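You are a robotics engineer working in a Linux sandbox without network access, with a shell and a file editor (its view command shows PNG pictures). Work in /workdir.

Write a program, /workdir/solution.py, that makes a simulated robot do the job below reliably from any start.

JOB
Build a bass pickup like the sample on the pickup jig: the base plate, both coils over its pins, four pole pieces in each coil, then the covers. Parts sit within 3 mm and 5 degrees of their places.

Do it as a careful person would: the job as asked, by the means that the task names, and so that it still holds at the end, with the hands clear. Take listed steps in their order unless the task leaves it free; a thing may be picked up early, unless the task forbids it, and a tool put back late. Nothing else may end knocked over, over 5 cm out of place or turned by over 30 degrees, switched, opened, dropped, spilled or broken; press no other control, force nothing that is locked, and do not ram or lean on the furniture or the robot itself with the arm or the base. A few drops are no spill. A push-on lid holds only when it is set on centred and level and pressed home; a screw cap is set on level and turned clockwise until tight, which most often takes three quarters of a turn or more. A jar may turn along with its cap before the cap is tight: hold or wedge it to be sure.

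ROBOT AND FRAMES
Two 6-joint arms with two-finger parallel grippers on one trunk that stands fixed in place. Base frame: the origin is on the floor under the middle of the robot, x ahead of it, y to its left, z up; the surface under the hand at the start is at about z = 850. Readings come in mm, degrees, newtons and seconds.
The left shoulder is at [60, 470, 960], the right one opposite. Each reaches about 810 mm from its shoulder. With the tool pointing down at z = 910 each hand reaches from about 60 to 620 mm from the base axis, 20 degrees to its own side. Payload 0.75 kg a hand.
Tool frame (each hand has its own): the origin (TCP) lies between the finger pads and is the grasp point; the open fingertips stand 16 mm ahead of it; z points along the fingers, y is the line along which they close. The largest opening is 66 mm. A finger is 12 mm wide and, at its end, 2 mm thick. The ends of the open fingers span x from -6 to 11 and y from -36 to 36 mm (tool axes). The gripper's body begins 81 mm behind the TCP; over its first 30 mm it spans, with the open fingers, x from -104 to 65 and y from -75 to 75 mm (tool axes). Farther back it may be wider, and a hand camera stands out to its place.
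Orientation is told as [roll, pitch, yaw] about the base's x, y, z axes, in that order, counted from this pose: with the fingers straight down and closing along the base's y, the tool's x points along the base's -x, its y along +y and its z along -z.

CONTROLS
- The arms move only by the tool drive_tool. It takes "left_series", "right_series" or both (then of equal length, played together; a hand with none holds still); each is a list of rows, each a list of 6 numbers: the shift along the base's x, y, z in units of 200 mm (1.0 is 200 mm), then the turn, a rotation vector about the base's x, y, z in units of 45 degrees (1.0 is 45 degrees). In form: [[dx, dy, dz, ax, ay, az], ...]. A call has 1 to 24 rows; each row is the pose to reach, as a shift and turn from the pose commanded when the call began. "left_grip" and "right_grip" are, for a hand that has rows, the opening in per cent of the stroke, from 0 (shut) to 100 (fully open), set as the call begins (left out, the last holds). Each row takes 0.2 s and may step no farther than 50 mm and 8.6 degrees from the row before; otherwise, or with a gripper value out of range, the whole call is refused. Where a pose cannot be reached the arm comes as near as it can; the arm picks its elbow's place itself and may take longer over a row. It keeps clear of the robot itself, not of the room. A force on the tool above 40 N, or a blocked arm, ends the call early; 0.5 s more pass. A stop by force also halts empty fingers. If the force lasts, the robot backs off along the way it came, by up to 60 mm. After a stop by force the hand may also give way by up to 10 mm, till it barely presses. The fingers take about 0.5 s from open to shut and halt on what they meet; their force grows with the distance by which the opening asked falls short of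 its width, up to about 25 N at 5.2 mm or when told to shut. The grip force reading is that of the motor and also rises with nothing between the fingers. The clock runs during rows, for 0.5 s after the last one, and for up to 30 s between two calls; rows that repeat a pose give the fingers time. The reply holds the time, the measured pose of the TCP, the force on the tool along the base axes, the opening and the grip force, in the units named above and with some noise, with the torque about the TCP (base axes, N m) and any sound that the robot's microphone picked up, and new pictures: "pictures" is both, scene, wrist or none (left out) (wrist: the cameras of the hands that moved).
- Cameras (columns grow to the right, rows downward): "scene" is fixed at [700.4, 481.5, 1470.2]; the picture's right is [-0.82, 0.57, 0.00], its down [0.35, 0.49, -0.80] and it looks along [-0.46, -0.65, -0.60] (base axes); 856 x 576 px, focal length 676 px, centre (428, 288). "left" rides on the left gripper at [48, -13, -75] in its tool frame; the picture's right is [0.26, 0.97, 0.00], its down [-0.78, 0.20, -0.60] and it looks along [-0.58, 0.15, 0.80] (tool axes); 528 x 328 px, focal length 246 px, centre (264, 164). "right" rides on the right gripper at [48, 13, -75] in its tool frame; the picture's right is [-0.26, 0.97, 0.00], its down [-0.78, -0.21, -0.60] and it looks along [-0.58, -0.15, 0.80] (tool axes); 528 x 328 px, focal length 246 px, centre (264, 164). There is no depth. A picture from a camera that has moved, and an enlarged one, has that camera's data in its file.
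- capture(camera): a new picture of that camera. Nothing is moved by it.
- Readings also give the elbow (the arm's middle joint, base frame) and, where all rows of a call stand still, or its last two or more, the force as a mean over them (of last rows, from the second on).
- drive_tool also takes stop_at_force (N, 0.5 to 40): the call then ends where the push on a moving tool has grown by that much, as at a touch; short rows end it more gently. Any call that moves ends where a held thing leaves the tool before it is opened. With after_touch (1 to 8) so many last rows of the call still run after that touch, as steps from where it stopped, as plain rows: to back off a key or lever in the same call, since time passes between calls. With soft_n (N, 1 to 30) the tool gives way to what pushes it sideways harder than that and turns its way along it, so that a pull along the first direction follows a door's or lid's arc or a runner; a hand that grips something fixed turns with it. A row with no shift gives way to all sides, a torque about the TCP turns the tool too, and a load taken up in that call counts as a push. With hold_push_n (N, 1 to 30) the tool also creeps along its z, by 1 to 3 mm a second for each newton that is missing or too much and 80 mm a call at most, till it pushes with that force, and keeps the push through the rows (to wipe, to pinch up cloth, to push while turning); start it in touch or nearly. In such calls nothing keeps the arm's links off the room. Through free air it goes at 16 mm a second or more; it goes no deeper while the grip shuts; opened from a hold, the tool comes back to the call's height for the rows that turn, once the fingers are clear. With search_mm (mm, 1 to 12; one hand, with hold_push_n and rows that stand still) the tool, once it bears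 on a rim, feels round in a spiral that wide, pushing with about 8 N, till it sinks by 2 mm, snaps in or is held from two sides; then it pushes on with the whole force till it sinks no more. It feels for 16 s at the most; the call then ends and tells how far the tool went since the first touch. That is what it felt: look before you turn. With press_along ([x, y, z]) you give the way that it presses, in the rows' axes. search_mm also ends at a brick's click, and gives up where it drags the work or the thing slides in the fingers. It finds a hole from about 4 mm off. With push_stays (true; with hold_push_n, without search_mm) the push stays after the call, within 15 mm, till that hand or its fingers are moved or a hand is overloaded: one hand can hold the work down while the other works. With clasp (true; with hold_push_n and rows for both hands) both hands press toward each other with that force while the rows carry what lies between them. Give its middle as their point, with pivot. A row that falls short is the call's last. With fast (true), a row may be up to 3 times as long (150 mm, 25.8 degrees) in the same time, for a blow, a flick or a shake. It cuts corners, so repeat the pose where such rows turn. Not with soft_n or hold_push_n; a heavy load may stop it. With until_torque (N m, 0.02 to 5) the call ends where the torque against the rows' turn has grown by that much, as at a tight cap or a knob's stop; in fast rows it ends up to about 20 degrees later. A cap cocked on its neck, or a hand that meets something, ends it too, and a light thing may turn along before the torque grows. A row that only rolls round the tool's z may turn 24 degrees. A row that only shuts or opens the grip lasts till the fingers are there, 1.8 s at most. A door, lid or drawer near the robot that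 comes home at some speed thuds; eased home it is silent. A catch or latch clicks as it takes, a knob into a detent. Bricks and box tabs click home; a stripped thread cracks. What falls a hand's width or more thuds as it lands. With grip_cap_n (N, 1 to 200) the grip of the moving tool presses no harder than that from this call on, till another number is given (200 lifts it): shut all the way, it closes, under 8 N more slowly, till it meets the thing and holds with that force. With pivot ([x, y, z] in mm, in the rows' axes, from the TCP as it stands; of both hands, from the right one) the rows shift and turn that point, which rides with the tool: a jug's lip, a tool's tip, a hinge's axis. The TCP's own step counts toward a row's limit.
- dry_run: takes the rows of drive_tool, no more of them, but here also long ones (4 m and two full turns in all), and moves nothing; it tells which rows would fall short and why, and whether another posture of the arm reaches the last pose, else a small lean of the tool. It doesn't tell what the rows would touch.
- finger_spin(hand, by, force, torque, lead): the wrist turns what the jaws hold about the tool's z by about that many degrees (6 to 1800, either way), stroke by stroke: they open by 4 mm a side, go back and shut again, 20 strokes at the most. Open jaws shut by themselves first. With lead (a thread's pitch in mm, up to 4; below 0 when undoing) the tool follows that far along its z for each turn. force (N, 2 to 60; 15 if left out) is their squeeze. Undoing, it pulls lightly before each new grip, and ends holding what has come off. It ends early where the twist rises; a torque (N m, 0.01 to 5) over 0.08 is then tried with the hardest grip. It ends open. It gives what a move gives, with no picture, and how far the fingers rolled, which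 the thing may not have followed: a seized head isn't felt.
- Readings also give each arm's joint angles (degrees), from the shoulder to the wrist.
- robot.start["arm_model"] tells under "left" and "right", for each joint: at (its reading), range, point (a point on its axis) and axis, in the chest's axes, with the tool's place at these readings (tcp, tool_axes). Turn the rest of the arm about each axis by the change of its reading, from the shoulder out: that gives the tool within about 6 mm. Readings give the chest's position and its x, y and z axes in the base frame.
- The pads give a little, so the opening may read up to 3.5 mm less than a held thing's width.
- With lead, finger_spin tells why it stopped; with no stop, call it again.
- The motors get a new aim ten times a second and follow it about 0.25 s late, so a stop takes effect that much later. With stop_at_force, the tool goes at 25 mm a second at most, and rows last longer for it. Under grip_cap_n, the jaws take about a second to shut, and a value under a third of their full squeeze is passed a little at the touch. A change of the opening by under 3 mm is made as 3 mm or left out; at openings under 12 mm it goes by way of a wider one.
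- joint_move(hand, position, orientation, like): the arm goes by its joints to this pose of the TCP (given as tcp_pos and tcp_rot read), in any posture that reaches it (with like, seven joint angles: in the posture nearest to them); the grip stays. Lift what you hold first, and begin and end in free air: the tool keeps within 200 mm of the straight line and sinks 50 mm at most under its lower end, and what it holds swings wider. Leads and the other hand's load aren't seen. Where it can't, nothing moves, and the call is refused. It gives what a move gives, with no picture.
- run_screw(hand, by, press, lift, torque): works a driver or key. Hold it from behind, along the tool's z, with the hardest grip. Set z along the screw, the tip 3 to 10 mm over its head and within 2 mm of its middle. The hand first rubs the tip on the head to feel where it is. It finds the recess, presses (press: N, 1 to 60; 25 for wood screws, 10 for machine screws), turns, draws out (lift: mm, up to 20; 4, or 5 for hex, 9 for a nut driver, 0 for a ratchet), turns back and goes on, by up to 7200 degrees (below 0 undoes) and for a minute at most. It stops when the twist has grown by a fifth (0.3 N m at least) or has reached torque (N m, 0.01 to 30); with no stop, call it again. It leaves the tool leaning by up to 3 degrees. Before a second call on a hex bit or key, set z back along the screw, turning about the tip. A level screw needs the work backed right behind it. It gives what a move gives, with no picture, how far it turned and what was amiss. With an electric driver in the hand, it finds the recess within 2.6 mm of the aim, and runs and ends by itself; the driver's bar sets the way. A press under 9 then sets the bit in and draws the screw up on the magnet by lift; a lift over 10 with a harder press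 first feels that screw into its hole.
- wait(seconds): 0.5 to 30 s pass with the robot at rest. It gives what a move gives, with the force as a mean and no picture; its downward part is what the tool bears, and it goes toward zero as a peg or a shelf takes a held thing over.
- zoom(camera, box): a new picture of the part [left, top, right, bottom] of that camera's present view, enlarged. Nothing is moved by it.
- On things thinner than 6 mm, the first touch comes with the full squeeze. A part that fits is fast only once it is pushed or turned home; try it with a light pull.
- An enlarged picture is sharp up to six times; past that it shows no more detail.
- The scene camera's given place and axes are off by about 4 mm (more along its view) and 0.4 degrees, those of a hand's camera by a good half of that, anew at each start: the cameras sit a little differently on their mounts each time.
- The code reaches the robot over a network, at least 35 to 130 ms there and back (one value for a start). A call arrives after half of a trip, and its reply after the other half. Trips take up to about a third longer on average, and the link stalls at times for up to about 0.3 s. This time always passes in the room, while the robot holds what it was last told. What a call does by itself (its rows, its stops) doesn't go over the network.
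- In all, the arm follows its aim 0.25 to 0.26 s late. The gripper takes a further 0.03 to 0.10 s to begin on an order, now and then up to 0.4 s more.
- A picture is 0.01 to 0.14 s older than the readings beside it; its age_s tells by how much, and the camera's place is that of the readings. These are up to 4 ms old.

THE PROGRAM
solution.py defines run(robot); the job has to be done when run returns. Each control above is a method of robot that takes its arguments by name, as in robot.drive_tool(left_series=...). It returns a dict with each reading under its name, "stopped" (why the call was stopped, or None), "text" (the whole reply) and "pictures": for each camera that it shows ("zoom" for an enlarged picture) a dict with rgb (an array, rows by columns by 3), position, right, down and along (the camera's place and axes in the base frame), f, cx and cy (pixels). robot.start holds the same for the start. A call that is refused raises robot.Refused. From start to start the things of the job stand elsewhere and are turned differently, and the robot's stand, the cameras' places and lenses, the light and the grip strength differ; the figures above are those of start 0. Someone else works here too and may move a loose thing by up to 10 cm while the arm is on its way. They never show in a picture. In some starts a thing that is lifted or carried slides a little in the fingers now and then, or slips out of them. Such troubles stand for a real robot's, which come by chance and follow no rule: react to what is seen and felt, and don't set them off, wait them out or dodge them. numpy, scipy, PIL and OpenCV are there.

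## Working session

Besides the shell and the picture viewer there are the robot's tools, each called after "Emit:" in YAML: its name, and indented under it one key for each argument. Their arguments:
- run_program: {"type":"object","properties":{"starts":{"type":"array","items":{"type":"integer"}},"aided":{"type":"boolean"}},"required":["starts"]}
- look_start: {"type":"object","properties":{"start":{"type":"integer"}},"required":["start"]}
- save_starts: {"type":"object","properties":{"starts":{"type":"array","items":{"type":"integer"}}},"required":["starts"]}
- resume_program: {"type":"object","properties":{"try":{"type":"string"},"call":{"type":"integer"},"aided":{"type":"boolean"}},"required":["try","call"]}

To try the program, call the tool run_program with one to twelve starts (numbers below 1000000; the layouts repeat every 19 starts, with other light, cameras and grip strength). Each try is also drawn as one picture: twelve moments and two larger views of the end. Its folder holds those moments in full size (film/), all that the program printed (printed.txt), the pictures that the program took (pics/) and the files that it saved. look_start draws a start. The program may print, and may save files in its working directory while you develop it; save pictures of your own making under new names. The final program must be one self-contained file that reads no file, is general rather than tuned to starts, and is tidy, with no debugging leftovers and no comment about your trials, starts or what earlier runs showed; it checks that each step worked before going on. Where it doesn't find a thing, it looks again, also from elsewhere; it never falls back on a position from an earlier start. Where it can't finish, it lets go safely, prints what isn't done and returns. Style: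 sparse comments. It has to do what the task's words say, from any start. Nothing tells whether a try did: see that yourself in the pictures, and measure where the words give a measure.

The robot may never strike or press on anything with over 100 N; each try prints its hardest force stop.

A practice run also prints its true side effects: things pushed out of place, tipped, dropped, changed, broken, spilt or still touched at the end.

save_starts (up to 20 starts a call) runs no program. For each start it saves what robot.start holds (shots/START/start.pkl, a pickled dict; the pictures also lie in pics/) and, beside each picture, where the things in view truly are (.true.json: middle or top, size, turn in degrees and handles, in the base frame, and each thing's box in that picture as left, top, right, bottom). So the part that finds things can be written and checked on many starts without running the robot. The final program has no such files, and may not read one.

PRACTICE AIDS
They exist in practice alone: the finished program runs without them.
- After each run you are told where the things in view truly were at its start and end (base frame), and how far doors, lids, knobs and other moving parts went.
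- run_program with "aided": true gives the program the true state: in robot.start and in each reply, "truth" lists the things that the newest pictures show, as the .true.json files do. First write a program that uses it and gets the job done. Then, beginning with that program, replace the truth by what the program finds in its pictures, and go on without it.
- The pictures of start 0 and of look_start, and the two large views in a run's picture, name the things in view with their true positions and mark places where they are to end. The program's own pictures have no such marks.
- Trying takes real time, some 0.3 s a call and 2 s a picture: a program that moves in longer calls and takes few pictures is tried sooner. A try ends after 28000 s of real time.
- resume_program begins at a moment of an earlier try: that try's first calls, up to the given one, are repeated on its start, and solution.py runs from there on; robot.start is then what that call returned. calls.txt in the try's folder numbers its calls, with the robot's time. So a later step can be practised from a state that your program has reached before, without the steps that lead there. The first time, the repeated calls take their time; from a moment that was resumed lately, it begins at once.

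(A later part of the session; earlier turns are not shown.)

```bash
cd /workdir; cat src/c_world.py src/d_find.py
```

```text
# ---------------------------------------------------------------- what is known

COUNTS = {'jig': 1, 'sample': 1, 'holder': 1, 'plate': 1, 'rest': 1, 'cover': 2, 'coil': 2, 'pole': 8}
LOOK_NOISE = spread(0.08, 0.08, 0.1, 0.08, 0.08, 0.06)
RESTING = spread(0.001, 0.001, 0.15, 0.08, 0.08, 0.001)


class Thing:
    def __init__(self, kind, T):
        self.kind, self.shape, self.T = kind, SHAPES[kind], T
        self.grain, self.enough, self.faintest = (0.5, 20, 0.22) if kind == 'pole' else (1.0, 35, 0.35)
        self.slot = None
        self.placed = False
        self.failures = 0

    @property
    def middle(self):
        return apply(self.T, UP * self.shape.size[2] / 2)

    @property
    def corners(self):
        return apply(self.T, self.shape.corners)

    @property
    def upright(self):
        return abs(self.T[2, 2]) > 0.99

    def nudge(self, step):
        self.T = self.T @ twist(step)

    def own(self, S):
        """A covariance in the base's axes, as one in the thing's frame; a pole piece has no spin."""
        free = np.diag([1, 1, 1, 1, 1, self.kind != 'pole'])
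        return free @ rebased(S, inv(self.T) @ pose(p=self.middle)) @ free

    def distance(self, X):
        return self.shape.distance((X - self.T[:3, 3]) @ self.T[:3, :3])


class World:
    """The filter. Its members are things and cameras, each with a slot of error states."""

    def __init__(self):
        self.P = np.zeros((0, 0))
        self.members = []
        self.clues = []
        self.lost_at = None

    @property
    def things(self):
        return [m for m in self.members if isinstance(m, Thing)]

    def of_kind(self, kind):
        return [t for t in self.things if t.kind == kind]

    def lacks(self, kind):
        return len(self.of_kind(kind)) < COUNTS[kind]

    def add(self, member, cov):
        member.slot = np.arange(len(self.P), len(self.P) + len(cov))
        self.P = np.pad(self.P, (0, len(cov)))
        self.members.append(member)
        self.loosen(member, cov)
        return member

    def remove(self, member):
        if member in self.members:
            self.members.remove(member)
            keep = np.delete(np.arange(len(self.P)), member.slot)
            self.P = self.P[np.ix_(keep, keep)]
            for other in self.members:
                other.slot = np.searchsorted(keep, other.slot)

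    def put(self, thing, T, play, base=None):
        """Enters a thing anew, as resting at a pose; on a base, it shares the base's errors."""
        self.remove(thing)
        thing.T = T
        self.add(thing, thing.own(RESTING + play))
        if base:
            link = np.eye(len(self.P))
            link[np.ix_(thing.slot, base.slot)] = adjoint(inv(T) @ base.T)
            self.P = link @ self.P @ link.T

    def lose(self, thing, point, why):
        self.remove(thing)
        self.clues.clear()
        self.lost_at = point
        return Loss(f'the {thing.kind} {why}')

    def loosen(self, member, cov):
        self.P[np.ix_(member.slot, member.slot)] += cov

    def outline(self, thing, camera, M):
        """The edges of a thing that the camera can see when the thing has the pose M in its frame."""
        eye = inv(M)[:3, 3]
        edges = thing.shape.edges(eye)
        rays = eye - edges[:, :3]
        edges = edges[(rays * edges[:, 6:9]).sum(1) > 0.15 * norm(rays, axis=1)]
        T = thing.T if camera is None else camera @ M
        for other in self.things if camera is not None else []:
            if other is not thing and norm(other.T[:3, 3] - T[:3, 3]) < 200:
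                into = inv(other.T) @ thing.T
                edges = edges[~other.shape.hides(apply(inv(other.T), camera[:3, 3]), apply(into, edges[:, :3]))]
        return edges if thing.kind == 'pole' else edges[~thing.shape.hides(eye, edges[:, :3])]

    def predict(self, source, thing):
        camera, moves = source.camera()
        J = np.zeros((6, len(self.P)))
        J[:, source.slot] = -adjoint(inv(thing.T)) @ moves
        J[:, thing.slot] = np.eye(6)
        return inv(camera) @ thing.T, J

    def fit(self, picture, thing, M, S):
        camera = picture.source.camera()[0]
        fit = locate(picture, M, S, lambda at: self.outline(thing, camera, at), thing.grain)
        if thing.kind == 'pole' and is_lying(thing.T) and fit.seen:
            across = unit(np.cross(fit.M[:3, 2], fit.M[:3, 3]))
            fit.quality += 0.5 * gleam(picture, fit.M, np.outer((-2.5, -1.2, 0, 1.2, 2.5), across)[:, None]).max()
        return fit

    def match(self, picture, thing, slack=0.0):
        """Looks for a thing where it is expected, with the given further uncertainty."""
        M, J = self.predict(picture.source, thing)
        S = J @ self.P @ J.T + LOOK_NOISE + slack
        fit = self.fit(picture, thing, M, S)
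        miss = untwist(inv(M) @ fit.M)
        fit.surprise = miss @ np.linalg.solve(S - slack, miss)
        return fit

    def update(self, source, thing, fit):
        total = np.zeros(len(self.P))
        for _ in range(3):
            M, J = self.predict(source, thing)
            PJ = self.P @ J.T
            damp = inv(np.eye(6) + fit.H @ (J @ PJ + LOOK_NOISE))
            step = PJ @ damp @ (fit.b - fit.H @ (untwist(inv(fit.M) @ M) - J @ total)) - total
            total += step
            for member in self.members:
                member.nudge(step[member.slot])
        self.P -= PJ @ damp @ fit.H @ PJ.T
        self.P = (self.P + self.P.T) / 2

    def see(self, picture, thing, slack=0.0):
        """Matches a thing and learns from it. With slack, the thing may have moved by that much."""
        fit, doubtful = self.match(picture, thing), np.any(slack)
        if doubtful and not (convincing(thing, fit, 0.2) and fit.surprise < 30):
            wider = self.match(picture, thing, slack)
            if convincing(thing, wider, 0.12) and (wider.quality > fit.quality + 0.06 or fit.surprise >= 30):
                self.loosen(thing, slack)
                fit, fit.surprise = wider, 0.0
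        if not convincing(thing, fit, 0.07 * doubtful) or fit.surprise > 60:
            return False
        self.update(picture.source, thing, fit)
        return True

    def clearance(self, X, ignore=()):
        """The least distance of the points from the things, up to 30 mm."""
        low, high = X.min(0), X.max(0)
        near = [t for t in self.things if t not in ignore
                and np.maximum(low - t.T[:3, 3], t.T[:3, 3] - high).max() < 30 + 0.7 * t.shape.size.max()]
        return min([30.0] + [t.distance(X).min() for t in near])


def convincing(thing, fit, margin=0.0):
    return fit.quality > thing.faintest + margin + 0.01 * max(0, thing.enough - fit.seen)


def camera_of(shot):
    u, _, vt = np.linalg.svd(np.stack([shot['right'], shot['down'], shot['along']], 1))
    return pose(u @ vt, shot['position'])


class Scene:
    """The fixed camera."""

    def __init__(self, robot, world):
        self.robot, self.T = robot, camera_of(robot.start['pictures']['scene'])
        world.add(self, spread(4, 4, 9, 0.4, 0.4, 0.4))

    def camera(self):
        return self.T, adjoint(self.T)

    def nudge(self, step):
        self.T = self.T @ twist(step)

    def panorama(self, area, scale=3):
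        """The whole view, made sharp by enlarged pictures where it shows the area."""
        whole = Picture.of(self.robot.capture(camera='scene')['pictures']['scene'], self)
        rgb = cv2.resize(whole.rgb, None, fx=scale, fy=scale, interpolation=cv2.INTER_CUBIC).astype(np.float32)
        centre = (whole.centre + 0.5) * scale - 0.5
        wanted = whole.pixels(apply(inv(self.T), ground_grid(area, TABLE + 10, 15)).reshape(-1, 3))
        tile = whole.size // scale
        for cell in itertools.product(range(scale), repeat=2):
            corner = tile * cell
            if ((wanted > corner) & (wanted < corner + tile)).all(1).any():
                box = [int(v) for v in (*corner, *(corner + tile))]
                part = Picture.of(self.robot.zoom(camera='scene', box=box)['pictures']['zoom'], self)
                ratio = scale * whole.f / part.f
                shift = centre - ratio * part.centre - corner * scale
                window = np.s_[box[1] * scale:box[3] * scale, box[0] * scale:box[2] * scale]
                sharp = cv2.warpAffine(part.rgb.astype(np.float32), np.c_[np.eye(2) * ratio, shift],
                                       rgb[window].shape[1::-1], borderMode=cv2.BORDER_REPLICATE)
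                rgb[window] = sharp + cv2.GaussianBlur(rgb[window] - sharp, (0, 0), 10)
        return Picture(np.clip(rgb, 0, 255).astype(np.uint8), whole.f * scale, centre, self)


# ---------------------------------------------------------------- finding things

BENCH = (180, 700, -660, 440)
PROPPED = spread(1, 1, 2, 7, 7, 5)
ANYWHERE = spread(30, 30, 0, 0, 0, 20)
CHANCE = 0.2
STANDING = [flat(0, 0, TABLE)]
LYING = [flat(0, 0, TABLE + 4, yaw) @ pose(turn([0, np.pi / 2, 0])) @ pose(p=-9.5 * UP)
         for yaw in np.arange(0, np.pi, np.pi / 12)]
LEANING = [flat(0, 0, 1.7, yaw) @ pose(turn([0, 27 * DEG, 0]), (-1.2, 0, 0)) for yaw in np.arange(0, 2 * np.pi, np.pi / 6)]


def square(point, reach):
    return point[0] - reach, point[0] + reach, point[1] - reach, point[1] + reach


def fill_outline(mask, uv):
    cv2.fillConvexPoly(mask, cv2.convexHull(np.int32(np.clip(uv, -2e4, 2e4).round())), 1)


def unexplained(world, picture):
    """The picture with the edges of the known things masked."""
    camera, mask = picture.source.camera()[0], picture.mask.astype(np.uint8)
    for thing in world.things:
        M = inv(camera) @ thing.T
        edges = world.outline(thing, camera, M)
        if len(edges) and apply(M, thing.shape.corners)[:, 2].min() > 30:
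            scale = picture.f / M[2, 3]
            _, uv, along = picture.project(M, edges)
            if thing.kind in ('jig', 'holder', 'rest', 'plate'):
                for a, b in zip(uv - 2.4 * scale * along, uv + 2.4 * scale * along):
                    cv2.line(mask, tuple(np.int32(a).tolist()), tuple(np.int32(b).tolist()), 1, int(1.5 * scale) + 1)
            else:
                fill_outline(mask, picture.pixels(apply(M, thing.shape.corners)))
    return picture.masked(mask)


def supported(world, thing, eye):
    """The pose moved along the line of sight until the thing rests on whatever is under it."""
    ray = (eye - thing.middle) / (eye - thing.middle)[2]
    heights = np.arange(45.0, 0.0, -1.0)
    feet = np.r_[thing.middle[:2], TABLE - 0.5] + heights[:, None] * ray
    inside = np.any([np.zeros(len(feet), bool)] + [t.distance(feet) < 0 for t in world.things if t.kind != 'pole'], axis=0)
    return pose(p=ray * heights[inside].max(initial=0.0)) @ thing.T


def pole_likeness(world, picture, thing, fit):
    """High only where the end, both flanks and the foot all show, and the end is the lighter part."""
    edges = world.outline(thing, picture.source.camera()[0], fit.M)
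    if len(edges) < 20:
        return 0.0
    _, uv, along = picture.project(fit.M, edges)
    eye = inv(fit.M)[:3, 3]
    near = edges[:, 2] > 18
    flank = np.abs(edges[:, 5]) > 0.9
    left = edges[:, :2] @ [-eye[1], eye[0]] > 0
    parts = [near & ~flank & left, near & ~flank & ~left, flank & left, flank & ~left, ~near & ~flank]
    close = picture.around(uv, 25)
    shift = close.centre - picture.centre
    scores = [close.agreement(uv[None, p] + shift, along[p], 0.2 * picture.f / fit.M[2, 3])[0]
              for p in parts if p.sum() >= 4]
    if len(scores) < 4:
        return 0.0
    likeness = np.mean(np.sqrt(np.maximum(scores, 0))) ** 2
    body = np.r_[unit(eye[:2]) * 4, 0]
    points = apply(fit.M, [UP * 19, body + UP * 14, body + UP * 10])
    end, *flanks = sample(close.soft(1.0), close.pixels(points)[None])[0].min(1)
    return likeness + 0.3 * np.clip((end - np.mean(flanks)) / (end + 10) - 0.15, -0.6, 0.15)


def candidates(world, fresh, kind, area, askew):
    camera, shape = fresh.source.camera()[0], SHAPES[kind]
    if kind == 'rest':
        return [raised(t.T, TABLE - t.T[2, 3]) for t in world.of_kind('plate')]
    if kind == 'plate':
        return scan_tops(fresh, camera, shape, TABLE + REST_HEIGHT, area, 3)
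    if kind == 'sample':
        return [T @ flat(0, 0, 0, yaw) for T in scan_tops(fresh, camera, shape, TABLE, area, 6) for yaw in (0, np.pi)]
    if kind in ('jig', 'holder'):
        return scan_tops(fresh, camera, shape, TABLE, area, 3)
    if kind != 'pole':
        return [supported(world, Thing(kind, T), camera[:3, 3]) for T in scan_tops(fresh, camera, shape, TABLE, area, 6)]
    found = [supported(world, Thing(kind, T), camera[:3, 3]) for way in [(STANDING, rod_outline)] + [(LYING, gleam)] * askew
             for T in scan_rods(fresh, camera, *way, area, 30 if area is BENCH else 5)]
    for holder, (x, y) in itertools.product(world.of_kind('holder'), SOCKETS):
        socket = holder.T @ flat(x, y, SOCKET_FLOOR)
        if area[0] < socket[0, 3] < area[1] and area[2] < socket[1, 3] < area[3]:
            found += [socket] + [socket @ T for T in LEANING] * askew
    return found


class Sighting:
    """A guess at a thing, fitted to the picture and rated."""

    def __init__(self, world, picture, kind, T, propped=False):
        self.thing = thing = Thing(kind, T)
        self.slack = RESTING + PROPPED * (propped or is_leaning(T))
        camera, moves = picture.source.camera()
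        errors = adjoint(pose(p=-thing.middle)) @ moves
        _, _, height, roll, pitch, _ = np.diag(errors @ world.P[np.ix_(*[picture.source.slot] * 2)] @ errors.T)
        if kind == 'plate':
            self.slack, height = self.slack + spread(0, 0, 8, 0, 0, 0), height + 50
        ray = np.r_[(camera[:3, 3] - thing.middle) / (camera[2, 3] - thing.middle[2]), 0, 0, 0]
        shift, yaw = {'pole': (0.8, 5), 'rest': (4, 2)}.get(kind, (1.5, 2))
        S = (spread(shift, shift, 0.1, 0.2, 0.2, yaw) + PROPPED * (self.slack[3, 3] > DEG ** 2)
             + np.outer(ray, ray) * (height + 1) + np.diag([0, 0, 0, roll, pitch, 0]))
        self.fit = world.fit(picture, thing, inv(camera) @ T, thing.own(S) + LOOK_NOISE / 10)
        self.merit = self.fit.quality if self.fit.seen >= thing.enough else 0.0
        if kind == 'pole' and is_lying(T):
            self.merit -= 0.06
        elif kind == 'pole' and self.merit:
            in_socket = any(holder.distance(T[None, :3, 3])[0] < -5 for holder in world.of_kind('holder'))
            self.merit = pole_likeness(world, picture, thing, self.fit) + 0.08 * in_socket
        self.merit -= 0.1 * propped
        self.T, self.ray = camera @ self.fit.M, unit(ray[:3])
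        if self.merit > CHANCE:
            self.merit += max([clue.merit - CHANCE for clue in world.clues if self.confirms(clue)], default=0.0)

    def confirms(self, other):
        """Whether the same was seen in the same place from another side."""
        middles = [apply(s.T, UP * s.thing.shape.size[2] / 2) for s in (self, other)]
        return (other.thing.kind == self.thing.kind and norm(middles[0] - middles[1]) < 6
                and abs(self.T[:3, 2] @ other.T[:3, 2]) > 0.95 and self.ray @ other.ray < 0.97)

    def is_new(self, world, eye):
        thing = self.thing
        core = np.vstack([thing.middle, (thing.corners + thing.middle) / 2])
        ray = unit(thing.middle - eye)
        return (world.clearance(core, world.of_kind('holder') if thing.kind == 'pole' else ()) > 0.5
                and all(norm(np.cross(ray, other.middle - thing.middle)) > 10 for other in world.of_kind(thing.kind)))


def detect(world, picture, kind, area=BENCH, askew=False, least=0.42, avoid=()):
    """Adds missing things of a kind that clearly show in the picture; returns the doubtful places."""
    if not world.lacks(kind):
        return []
    fresh, eye = unexplained(world, picture), picture.source.camera()[0][:3, 3]
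    view = fresh if kind == 'pole' else picture
    sightings = [Sighting(world, view, kind, T) for T in candidates(world, fresh, kind, area, askew)]
    sightings.sort(key=lambda s: -s.merit)
    if askew and area is not BENCH:
        sightings += [Sighting(world, view, kind, s.thing.T, True) for s in sightings[:4]]
    hints = []
    for sighting in sorted(sightings, key=lambda s: -s.merit):
        thing = sighting.thing
        if sighting.merit < CHANCE or not world.lacks(kind) or not sighting.is_new(world, eye):
            continue
        if sighting.merit > least and all(norm(thing.middle - spot) > 10 for spot in avoid):
            world.add(thing, thing.own(sighting.slack + ANYWHERE))
            world.update(picture.source, thing, sighting.fit)
        else:
            world.clues.append(sighting)
            if all(norm(thing.middle - hint) > 20 for hint in hints):
                hints.append(thing.middle)
    return hints
```

```bash
cd /workdir; cat src/e_arm.py src/f_plan.py
```

```text
# ---------------------------------------------------------------- arms
# The hand's frame has the tool's axes and its origin midway between the fingertips.

DOWN = np.diag([-1.0, 1.0, -1.0])
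TIP = pose(p=(2.9, 0, 16.2))
UPPER_ARM, FOREARM, HAND = np.array([59.55, 0, 300]), 300.0, 199.7
REACH = 593.0
STROKE = 66.0
CARRY = TABLE + 68
# How far the command has to lead each joint when it turns backward and forward, and more so under load.
LEAD = np.array([[-0.16, -0.13, -0.83, -0.15, -0.25, -0.16], [0.15, 0.23, 0.0, 0.15, 0.2, 0.16]]) * DEG
LEAD_BY_LOAD = np.array([[0, -1.6, 0, 0, 0, 0], [0, -0.53, 0, 0, 0, 0]]) * DEG


def finger_section(width, back):
    """Inner and outer corners of the finger on the +y side, so far behind its tip."""
    xs, ys = (-5 - 0.341 * back, 5 + 0.194 * back), (width / 2 + 0.09 * back, width / 2 + 1.6 + 0.442 * back)
    return np.array([(x, y, -back) for x in xs for y in ys])


def finger_edges(width):
    rows = []
    for side in SIDES:
        (rear, _, front, outer), (rear_up, _, _, outer_up) = (finger_section(width, b) * [1, side, 1] for b in (0, 25))
        rows += [line(outer, outer_up, 20), line(front, rear, 10), line(rear, rear_up, 20)]
    return np.vstack(rows)


@functools.lru_cache
def hand_points(width):
    """Points on the fingers, and on the underside of the gripper's body."""
    sections = [finger_section(width, back) for back in (0, 3, 7, 12, 18, 25, 33, 42, 52)]
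    fingers = [s[:2] + (s[2:] - s[:2]) * k for s in sections for k in np.linspace(0, 1, 4)]
    body = list(itertools.product(np.linspace(-107, 62, 9), np.linspace(-75, 75, 11), [-97]))
    return np.vstack([f * [1, side, 1] for f in fingers for side in SIDES]), np.array(body)


class Arm:
    def __init__(self, robot, world, side):
        self.robot, self.world, self.side = robot, world, side
        start = robot.start
        self.shoulder = np.add(start['chest position'], start['arm_model'][side]['point'][1])
        self.eye = inv(TIP) @ inv(self.tool_reading(start)) @ camera_of(start['pictures'][side])
        self.knows_fingers = self.calibrated = False
        # Joint offsets, sag under weight, the hand's mounting, and what changes from place to place.
        self.errors = np.zeros(21)
        self.wander = spread(0.35, 0.35, 0.35, 0.15, 0.15, 0.15)
        cov = np.diag(np.square(np.r_[[1.8 * DEG] * 6, [0.6 * DEG] * 3, [0.7] * 3, [0.25 * DEG] * 3, [0] * 6]))
        cov[15:, 15:] = self.wander
        world.add(self, cov)
        self.learned = np.zeros_like(LEAD)
        # The held thing, and the hand's pose in its frame: when it was taken, and as last seen.
        self.held, self.taken, self.grasp = None, None, None
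        self.push = 0.0
        self.q = self.joints(self.tool_reading(start))
        self.width = start[side + '_grip_width']

    def tool_reading(self, reply):
        R = Rotation.from_euler('xyz', reply[self.side + '_tcp_rot'], degrees=True).as_matrix()
        return pose(R @ DOWN, reply[self.side + '_tcp_pos'])

    def chain(self, q):
        """The tool's pose, and a point and the direction of each joint's axis."""
        frames = list(itertools.accumulate(
            (turn(np.eye(3)[axis] * angle) for axis, angle in zip((2, 1, 1, 2, 1, 2), q)), np.matmul))
        elbow = self.shoulder + frames[1] @ UPPER_ARM
        wrist = elbow + frames[2][:, 2] * FOREARM
        axes = np.array([R[:, axis] for R, axis in zip(frames, (2, 1, 1, 2, 1, 2))])
        return pose(frames[5], wrist + frames[5][:, 2] * HAND), np.array([self.shoulder] * 2 + [elbow] + [wrist] * 3), axes

    def joints(self, tool):
        w = tool[:3, 3] - tool[:3, 2] * HAND - self.shoulder
        upper, span, bend = norm(UPPER_ARM), norm(w), np.arctan2(UPPER_ARM[0], UPPER_ARM[2])
        heading = np.arctan2(w[1], w[0])
        lift = np.arccos(np.clip((upper ** 2 + span ** 2 - FOREARM ** 2) / (2 * upper * span), -1, 1))
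        shoulder = np.arctan2(norm(w[:2]), w[2]) - lift - bend
        elbow = np.arccos(np.clip((span ** 2 - upper ** 2 - FOREARM ** 2) / (2 * upper * FOREARM), -1, 1)) + bend
        R = (turn(UP * heading) @ turn([0, shoulder + elbow, 0])).T @ tool[:3, :3]
        return np.array([heading, shoulder, elbow, np.arctan2(R[1, 2], R[0, 2]),
                         np.arccos(np.clip(R[2, 2], -1, 1)), np.arctan2(R[2, 1], -R[2, 0])])

    def loads(self, q):
        """Rough weight moments on shoulder, elbow and wrist, as a map from sag terms to joints."""
        tool, points, axes = self.chain(q)
        hand = (points[3] + tool[:3, 3]) / 2
        moments = np.zeros((6, 3))
        for k, (joint, centre) in enumerate(((1, (points[2] + points[3] + hand) / 3), (2, hand), (4, hand))):
            moments[joint, k] = np.cross(centre - points[joint], -UP) @ axes[joint] / (350 if k < 2 else 200)
        return moments

    def mounting(self):
        return TIP @ twist(self.errors[9:15] + self.errors[15:])

    @property
    def hand(self):
        return self.chain(self.q + self.errors[:6] + self.loads(self.q) @ self.errors[6:9])[0] @ self.mounting()

    def camera(self):
        loads = self.loads(self.q)
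        tool, points, axes = self.chain(self.q + self.errors[:6] + loads @ self.errors[6:9])
        hand, swings = tool @ self.mounting(), np.hstack([np.cross(points, axes), axes]).T
        return hand @ self.eye, np.hstack([swings, swings @ loads, adjoint(hand), adjoint(hand)])

    def nudge(self, step):
        self.errors += step

    def wrist(self, hand):
        return hand[:3, 3] - hand[:3, :3] @ (TIP[:3, 3] + UP * HAND) - self.shoulder

    def solve(self, hand):
        """The joint readings at which the hand truly has this pose."""
        q = self.joints(hand @ inv(self.mounting()))
        return q - self.errors[:6] - self.loads(q) @ self.errors[6:9]

    def reaches(self, hand):
        if not 200 < norm(self.wrist(hand)) < REACH:
            return False
        q = self.joints(hand @ inv(TIP)) / DEG
        return -95 < q[1] < 65 and q[2] < 165 and abs(q[3]) < 100 and 15 < q[4] < 120 and abs(q[5]) < 165

    def drawn_in(self, hand):
        w = self.wrist(hand)
        excess = norm(w[:2]) - np.sqrt(max((REACH + 2) ** 2 - w[2] ** 2, 0))
        return pose(p=np.r_[unit(w[:2]) * -max(excess, 0), 0]) @ hand

    def read(self, reply):
        q = self.joints(self.tool_reading(reply))
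        change = untwist(inv(self.chain(self.q)[0]) @ self.chain(q)[0])
        kept = 0.985 * np.exp(-norm(change[:3]) / 150 - norm(change[3:]))
        self.q, self.width, self.push = q, reply[self.side + '_grip_width'], reply[self.side + '_force'][2]
        states, P = self.slot[15:], self.world.P
        self.errors[15:] *= kept
        P[states] *= kept
        P[:, states] *= kept
        P[np.ix_(states, states)] += (1 - kept ** 2) * self.wander
        self.check_hold()

    def check_hold(self):
        if self.held and not -4 < self.width - WIDTHS[self.held.kind] < 2:
            thing, self.held = self.held, None
            raise self.world.lose(thing, self.hand[:3, 3], 'is not in the fingers')

    def drive(self, q, splits=2):
        """Commands the joints; a refused move is tried again in two halves."""
        tool = self.chain(q)[0]
        like = np.insert(q / DEG * ([-1, 1, 1, -1, 1, -1] if self.side == 'left' else 1), 2, 0)
        try:
            self.read(self.robot.joint_move(
                hand=self.side, position=tool[:3, 3].tolist(), like=like.tolist(),
                orientation=Rotation.from_matrix(tool[:3, :3] @ DOWN).as_euler('xyz', degrees=True).tolist()))
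        except self.robot.Refused as refusal:
            if not splits:
                raise Mishap(f'the {self.side} arm cannot go there: {refusal}') from None
            self.drive((self.q + q) / 2, splits - 1)
            self.drive(q, splits - 1)

    def move(self, hand, free=True):
        """One move, with each joint led by as much as its friction holds it back."""
        before, goal = self.q, self.solve(hand)
        way = np.clip((goal - before) / (0.05 * DEG), -1, 1)
        lead = LEAD + LEAD_BY_LOAD * self.loads(goal)[1, 0] + self.learned
        self.drive(goal + lead.mean(0) + way * (lead[1] - lead[0]) / 2)
        asked, made = np.abs(goal - before), (self.q - before) * np.sign(way)
        for j in np.flatnonzero((asked > 0.04 * DEG) & (asked < 12 * DEG) & free):
            stuck, slid = made[j] < asked[j] / 3, made[j] > 0.3 * DEG
            gain = (0.2 if stuck or slid else 0.1) * (1 if j < 3 else 0.5)
            self.learned[int(way[j] > 0), j] += gain * np.clip(goal[j] - self.q[j], -0.4 * DEG, 0.4 * DEG)
        self.learned = np.clip(self.learned, -0.8 * DEG, 0.8 * DEG)

    def offset(self, hand):
        """Sideways and upward distance from a pose, of the fingertips or the underside of what they hold."""
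        points = apply(inv(self.grasp), self.held.shape.corners[::2] * 0.8) if self.held else np.zeros((1, 3))
        miss = apply(self.hand, points) - apply(hand, points)
        return norm(miss[:, :2], axis=1).max(), miss[:, 2].mean()

    def settle(self, hand, within=0.5, tries=3):
        for _ in range(tries):
            aside, above = self.offset(hand)
            if aside < within and abs(above) < 2.5 * within:
                break
            self.move(hand)

    def lower(self, hand):
        """A short move down; tells whether it got there without being held up."""
        for limit in 1.3, 1.8:
            self.move(hand, free=False)
            above = self.offset(hand)[1]
            if above < limit or (above < 2.4 and self.push < 4):
                return True
        return False

    def rise(self, dz):
        """Straight up; the first move only takes up the play in the joints."""
        hand = self.hand
        for height in (0.6, 12.0, dz) if dz > 20 else (0.6, dz):
            self.move(self.drawn_in(raised(hand, height)), free=height > 12)

    def lowest(self, hand):
        points = np.vstack(hand_points(round(self.width)))
        if self.held:
            points = np.vstack([points, apply(inv(self.grasp), self.held.shape.corners)])
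        return apply(hand, points)[:, 2].min()

    def travel(self, hand):
        """Up to a safe height, across to above the pose, and down to it."""
        if norm(hand[:2, 3] - self.hand[:2, 3]) > 15 or norm(untwist(inv(hand) @ self.hand)[3:]) > 12 * DEG:
            if self.lowest(self.hand) < CARRY - 8:
                self.move(self.drawn_in(raised(self.hand, CARRY - self.lowest(self.hand))))
            above = self.drawn_in(raised(hand, max(0, CARRY - self.lowest(hand))))
            self.cross(above, min(self.lowest(above), self.lowest(self.hand)) - 6)
            if self.lowest(hand) >= CARRY:
                return
        self.move(self.drawn_in(hand))

    def cross(self, hand, floor, depth=0):
        halfway = self.chain((self.joints(self.hand @ inv(TIP)) + self.joints(hand @ inv(TIP))) / 2)[0] @ TIP
        if self.lowest(halfway) < floor and depth < 2:
            self.cross(self.drawn_in(raised(halfway, floor + 8 - self.lowest(halfway))), floor, depth + 1)
            self.cross(hand, floor, depth + 1)
        else:
            self.move(hand)

    def park(self, swing=0.0):
        hand = flat(*self.shoulder, swing * np.sign(self.shoulder[1])) @ pose(DOWN, (190, 0, 110))
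        if norm(hand[:3, 3] - self.hand[:3, 3]) > 40:
            self.travel(hand)

    def grip(self, width):
        orders = {self.side + '_series': [[0.0] * 6], self.side + '_grip': float(np.clip(100 * width / STROKE, 0, 100))}
        self.read(self.robot.drive_tool(**orders))
        return self.width

    def look(self, points=None, margin=0.0):
        """A picture from the hand's camera, enlarged to the given points with a margin in mm."""
        self.read(self.robot.wait(seconds=0.5))
        shot = self.robot.start['pictures'][self.side]
        whole = Picture.of(shot, self)
        zoom = 1.0
        if points is not None:
            X = apply(inv(self.camera()[0]), points)
            uv, pad = whole.pixels(X), margin * whole.f / np.median(X[:, 2])
            low, high = np.maximum(uv.min(0) - pad, 0), np.minimum(uv.max(0) + pad, whole.size)
            zoom = min(5.0, *(whole.size / np.maximum(high - low, 1)))
        if zoom < 1.25:
            picture = Picture.of(self.robot.capture(camera=self.side)['pictures'][self.side], self)
        else:
            size = whole.size / zoom
            corner = np.clip((low + high - size) / 2, 0, whole.size - size)
            box = [int(v) for v in (*corner, *(corner + size))]
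            picture = Picture.of(self.robot.zoom(camera=self.side, box=box)['pictures']['zoom'], self)
        if self.knows_fingers:
            picture.mask = self.finger_mask(picture)
        return picture

    def finger_mask(self, picture):
        mask = np.zeros(picture.mask.shape, np.uint8)
        wedge = np.vstack([finger_section(self.width, back) for back in (0, 62)])
        root = np.array(list(itertools.product((-26, 17), (self.width / 2 + 6, self.width / 2 + 36), (-40, -66))))
        for side, solid in itertools.product(SIDES, (wedge, root)):
            fill_outline(mask, picture.pixels(apply(inv(self.eye), solid * [1, side, 1])))
        return cv2.dilate(mask, np.ones((2 * int(2 + picture.f / 500) + 1,) * 2, np.uint8)) > 0

    def fingers_hide(self, X):
        """Which of the points in the camera's frame lie behind a finger."""
        x, y, z = np.moveaxis(apply(self.eye, X[:, None] * np.linspace(0.5, 1, 30)[:, None]), 2, 0)
        depth = np.abs(y) - self.width / 2
        return ((z < 0.5) & (x > -5.5 + 0.341 * z) & (x < 5.5 - 0.194 * z)
                & (depth > -0.3 - 0.09 * z) & (depth < 2 - 0.442 * z)).any(1)

    def find_fingers(self):
        """Measures where the camera sits on the hand, from the outline of the open fingers."""
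        edges = finger_edges(self.grip(STROKE))
        picture = self.look(apply(self.hand, edges[:, :3]), 4)
        fit = locate(picture, inv(self.eye), spread(2.5, 2.5, 2.5, 0.25, 0.25, 0.25), lambda M: edges, 0.6)
        if fit.quality > 0.45:
            self.eye, self.knows_fingers = inv(fit.M), True
        return self.knows_fingers


# ---------------------------------------------------------------- planning

# Where the fingertips may go in the thing's frame, best first.
GRIPS = {'plate': [(28, -17, -3.0), (40, -17, -3.0), (28, -17, 0.3)],
         'coil': [(0, 0, 5.0), (0, 0, 9.0)],
         'cover': [(0, 0, 6.5), (0, 0, 11.0)],
         'pole': [(0, 0, 8.5), (0, 0, 12.0), (0, 0, 15.0)]}
# How far a part goes over or into what takes it.
ENTRY = {'plate': 8.5, 'coil': 6.0, 'cover': 14.0, 'pole': 14.0}
# The cost of a pose in which the hand would just brush something; it is never planned.
BRUSHING = 50.0
HALF_TURN = [np.eye(4), flat(0, 0, 0, np.pi)]
ALL_ROUND = [flat(0, 0, 0, yaw) for yaw in np.arange(0, 2 * np.pi, np.pi / 12)]
UPSIDE_DOWN = pose(turn([np.pi, 0, 0]), 19 * UP)


def grasps(kind, source, target):
    """Poses of the hand in the thing's frame, each with its cost, cheapest first."""
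    if is_lying(target):
        return [(pose(turn([0, lean * DEG, 0]) @ DOWN, (-2.0 * np.sign(lean), 0, 9.5)), abs(abs(lean) - 90) / 6)
                for lean in (90, -90, 78, -78, 102, -102)]
    found = []
    leans = (-40, 50, 40, -50) if is_lying(source) else (0, -6, 6, -12, 12, -18, 18, -24, 24, -30, 30)
    for (rank, point), lean in itertools.product(enumerate(GRIPS[kind]), leans):
        R = turn([0, lean * DEG, 0]) @ DOWN
        shift = np.array([10, 0, 5]) * abs(R[0, 2]) * (kind == 'plate')
        found.append((pose(R, point + shift), min(abs(lean), 30) / 6 + 1.2 * rank))
    return sorted(found, key=lambda grasp: grasp[1])


def twins(kind, T):
    """The poses that are the same as T for a thing of this kind."""
    if kind != 'pole':
        return [T @ S for S in HALF_TURN]
    ends = [T, T @ UPSIDE_DOWN]
    if is_lying(T):
        level = unit(np.cross(UP, T[:3, 2]))
        return [pose(np.stack([np.cross(s * level, E[:3, 2]), s * level, E[:3, 2]], 1), E[:3, 3]) for E in ends for s in SIDES]
    return [ends[int(T[2, 2] < 0)] @ S for S in ALL_ROUND]


def outside(hull, X):
    return (X[:, :2] @ hull.equations[:, :2].T + hull.equations[:, 2]).max(1)


class Goal:
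    """Where a part has to go: on a parent thing, or on a free spot of the table."""

    def __init__(self, kind, local, parent=None):
        self.kind, self.local, self.parent = kind, local, parent
        self.entry = ENTRY[kind] if parent else 0.0
        self.part = None

    @property
    def T(self):
        return self.parent.T @ self.local if self.parent else self.local

    def options(self):
        return [self.T @ S for S in HALF_TURN] if self.parent else twins(self.kind, self.T)

    def drop(self, grasp):
        """How far above its place a part is let go, as the fingers cannot follow it into a bore."""
        if self.kind != 'pole':
            return 0.0
        return max(0.0, self.entry + 2 - apply(grasp, finger_section(8, 0))[:, 2].min()) * bool(self.parent)

    def nearest(self, thing):
        return max(self.options(), key=lambda T: np.sum(T[:3, :3] * thing.T[:3, :3]))

    def miss(self, thing):
        """How far the top of a part is beside and above where it belongs; a tilt counts as far as it lifts the part."""
        top = thing.shape.corners[1::2] * ([0, 0, 1] if self.kind == 'pole' else 1)
        miss = apply(thing.T, top) - apply(self.nearest(thing), top)
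        return norm(miss[:, :2], axis=1).max(), min(miss[:, 2].max(), 2 * miss[:, 2].mean())

    def holds(self, thing):
        aside, above = self.miss(thing)
        return aside < 2.5 and -6 < above < 2.2


class Planner:
    def __init__(self, world, arms):
        self.world, self.arms = world, arms
        self.outlines = np.zeros((0, 2))
        self.bench = self.charted = self.roughness = None

    def chart(self, picture=None):
        """Only the table between the things found is taken as known, and as free where it looks bare."""
        self.outlines = np.vstack([self.outlines] + [t.corners[:, :2] for t in self.world.things])
        self.bench = ConvexHull(self.outlines)
        self.charted = ConvexHull(np.vstack([self.outlines] + [arm.shoulder[:2] for arm in self.arms]))
        if picture:
            uv = picture.pixels(apply(inv(picture.source.T), ground_grid(BENCH, TABLE, 2)))
            edges = cv2.morphologyEx(sample(picture.soft(1.5), uv), cv2.MORPH_GRADIENT, np.ones((3, 3))).max(2)
            self.roughness = cv2.dilate(np.where(picture.shows(uv), np.minimum(edges, 60), 40), np.ones((15, 15)))

    def strain(self, arm, hand, width, thing):
        """The cost of having the hand at a pose; infinite if it cannot be there."""
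        if not (arm.reaches(hand) and arm.reaches(raised(hand, 30))):
            return np.inf
        fingers, body = (apply(hand, points) for points in hand_points(width))
        points = np.vstack([fingers, body - 6 * UP])
        points = points[points[:, 2] < TABLE + 65]
        gap = min(self.world.clearance(points, [thing]) - 0.8, points[:, 2].min(initial=np.inf) - TABLE + 0.6,
                  45 - outside(self.charted, points).max(initial=0))
        if gap < 0:
            return BRUSHING - gap if gap > -2 else np.inf
        tightness = max(0.0, 12 / (self.world.clearance(points + 5 * UP, [thing]) + 0.5) - 1.8)
        return tightness + 0.1 * abs(arm.joints(hand)[5]) + 3 * abs(hand[2, 1]) + max(0, norm(arm.wrist(hand)) - 560) / 15

    def aims(self, arm, thing, goal, grasp):
        """The cost of putting the held thing into each of the goal's equal poses."""
        hands = [raised(T @ grasp, goal.drop(grasp)) for T in goal.options()]
        return [self.strain(arm, hand, WIDTHS[thing.kind] + 6, thing)
                + max(0, norm(arm.wrist(hand)) - 540) / 12 * bool(goal.parent) for hand in hands]

    def plan(self, arm, thing, goal, T):
        """Cost, grasp, pose meant and opening for the best way to take the thing from T to the goal."""
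        best, bound, sources = (np.inf, None, None, None), BRUSHING, twins(thing.kind, T)
        if max(norm((place[:3, 3] - arm.shoulder)[:2]) for place in (T, goal.T)) > 780:
            return best
        for grasp, cost in grasps(thing.kind, T, goal.T):
            cost *= 1.0 if goal.parent else 0.4
            for opening, penalty in (WIDTHS[thing.kind] + 12, 0), (WIDTHS[thing.kind] + 6, 1.5):
                if cost + penalty < bound:
                    strains = [self.strain(arm, source @ grasp, opening, thing) for source in sources]
                    total = cost + penalty + min(strains)
                    if total < bound:
                        total += min(self.aims(arm, thing, goal, grasp))
                    if total < bound:
                        best, bound = (total, grasp, sources[np.argmin(strains)], opening), total
        return best

    def free_spots(self, thing, arms, count):
        """Places on the table with room for the thing, best first for the given arms."""
        jig, (length, width, _) = self.world.of_kind('jig')[0], thing.shape.size
        grid, roughness = ground_grid(BENCH, TABLE + 2, 8).reshape(-1, 3), self.roughness[::4, ::4].ravel()
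        others = [t for t in self.world.things if t is not thing]
        gap = np.min([[t.distance(X) for t in others] + [8 - outside(self.bench, X)]
                      for X in (grid + k * (length - width) * jig.T[:3, 0] for k in (-0.5, 0, 0.5))], axis=(0, 1))
        room = 0.7 * width + 10
        cost = 150 / np.maximum(gap - room + 8, 1) + norm(grid - jig.middle, axis=1) / 80 + roughness / 15
        for arm in arms:
            cost += np.maximum(0, norm((grid - arm.shoulder)[:, :2], axis=1) - 540) / 10
        spots = [raised(rest.T, REST_HEIGHT) for rest in self.world.of_kind('rest') if thing.kind == 'plate']
        for k in np.argsort(cost):
            if len(spots) < count and gap[k] > room and all(norm(grid[k] - T[:3, 3]) > 50 for T in spots):
                spots.append(flat(*grid[k, :2], TABLE, yaw_of(jig.T)))
        return [Goal(thing.kind, T) for T in spots]

    def route(self, thing, goal):
        """Cost, arm and goal of the next move: straight to the goal, or to a spot where it can be taken better."""
        best = np.inf, None, None
        for arm in self.arms if thing.upright or thing.kind != 'pole' else []:
            best = min(best, (self.plan(arm, thing, goal, thing.T)[0], arm, goal), key=lambda route: route[0])
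        for first, second in itertools.product(self.arms, repeat=2) if best[0] > 5 else []:
            for spot in self.free_spots(thing, (first, second), 4):
                cost = 3 + self.plan(second, thing, goal, spot.T)[0] if best[0] > 6 else np.inf
                if cost < best[0]:
                    best = min(best, (cost + self.plan(first, thing, spot, thing.T)[0], first, spot), key=lambda route: route[0])
        return self.turn_over(thing) if np.isinf(best[0]) and thing.kind == 'pole' and is_lying(thing.T) else best

    def turn_over(self, thing):
        """A route that lays a lying pole piece where and how it can be stood up."""
        for first, second in itertools.product(self.arms, repeat=2):
            for spot, stance in itertools.product(self.free_spots(thing, (first, second), 4), LYING[::2]):
                laid = Goal('pole', pose(p=spot.T[:3, 3] - TABLE * UP) @ stance)
                cost = 10 + self.plan(first, thing, laid, thing.T)[0]
                if np.isfinite(cost) and self.plan(second, thing, spot, laid.T)[0] < 6:
                    return cost, first, laid
        return np.inf, None, None
```

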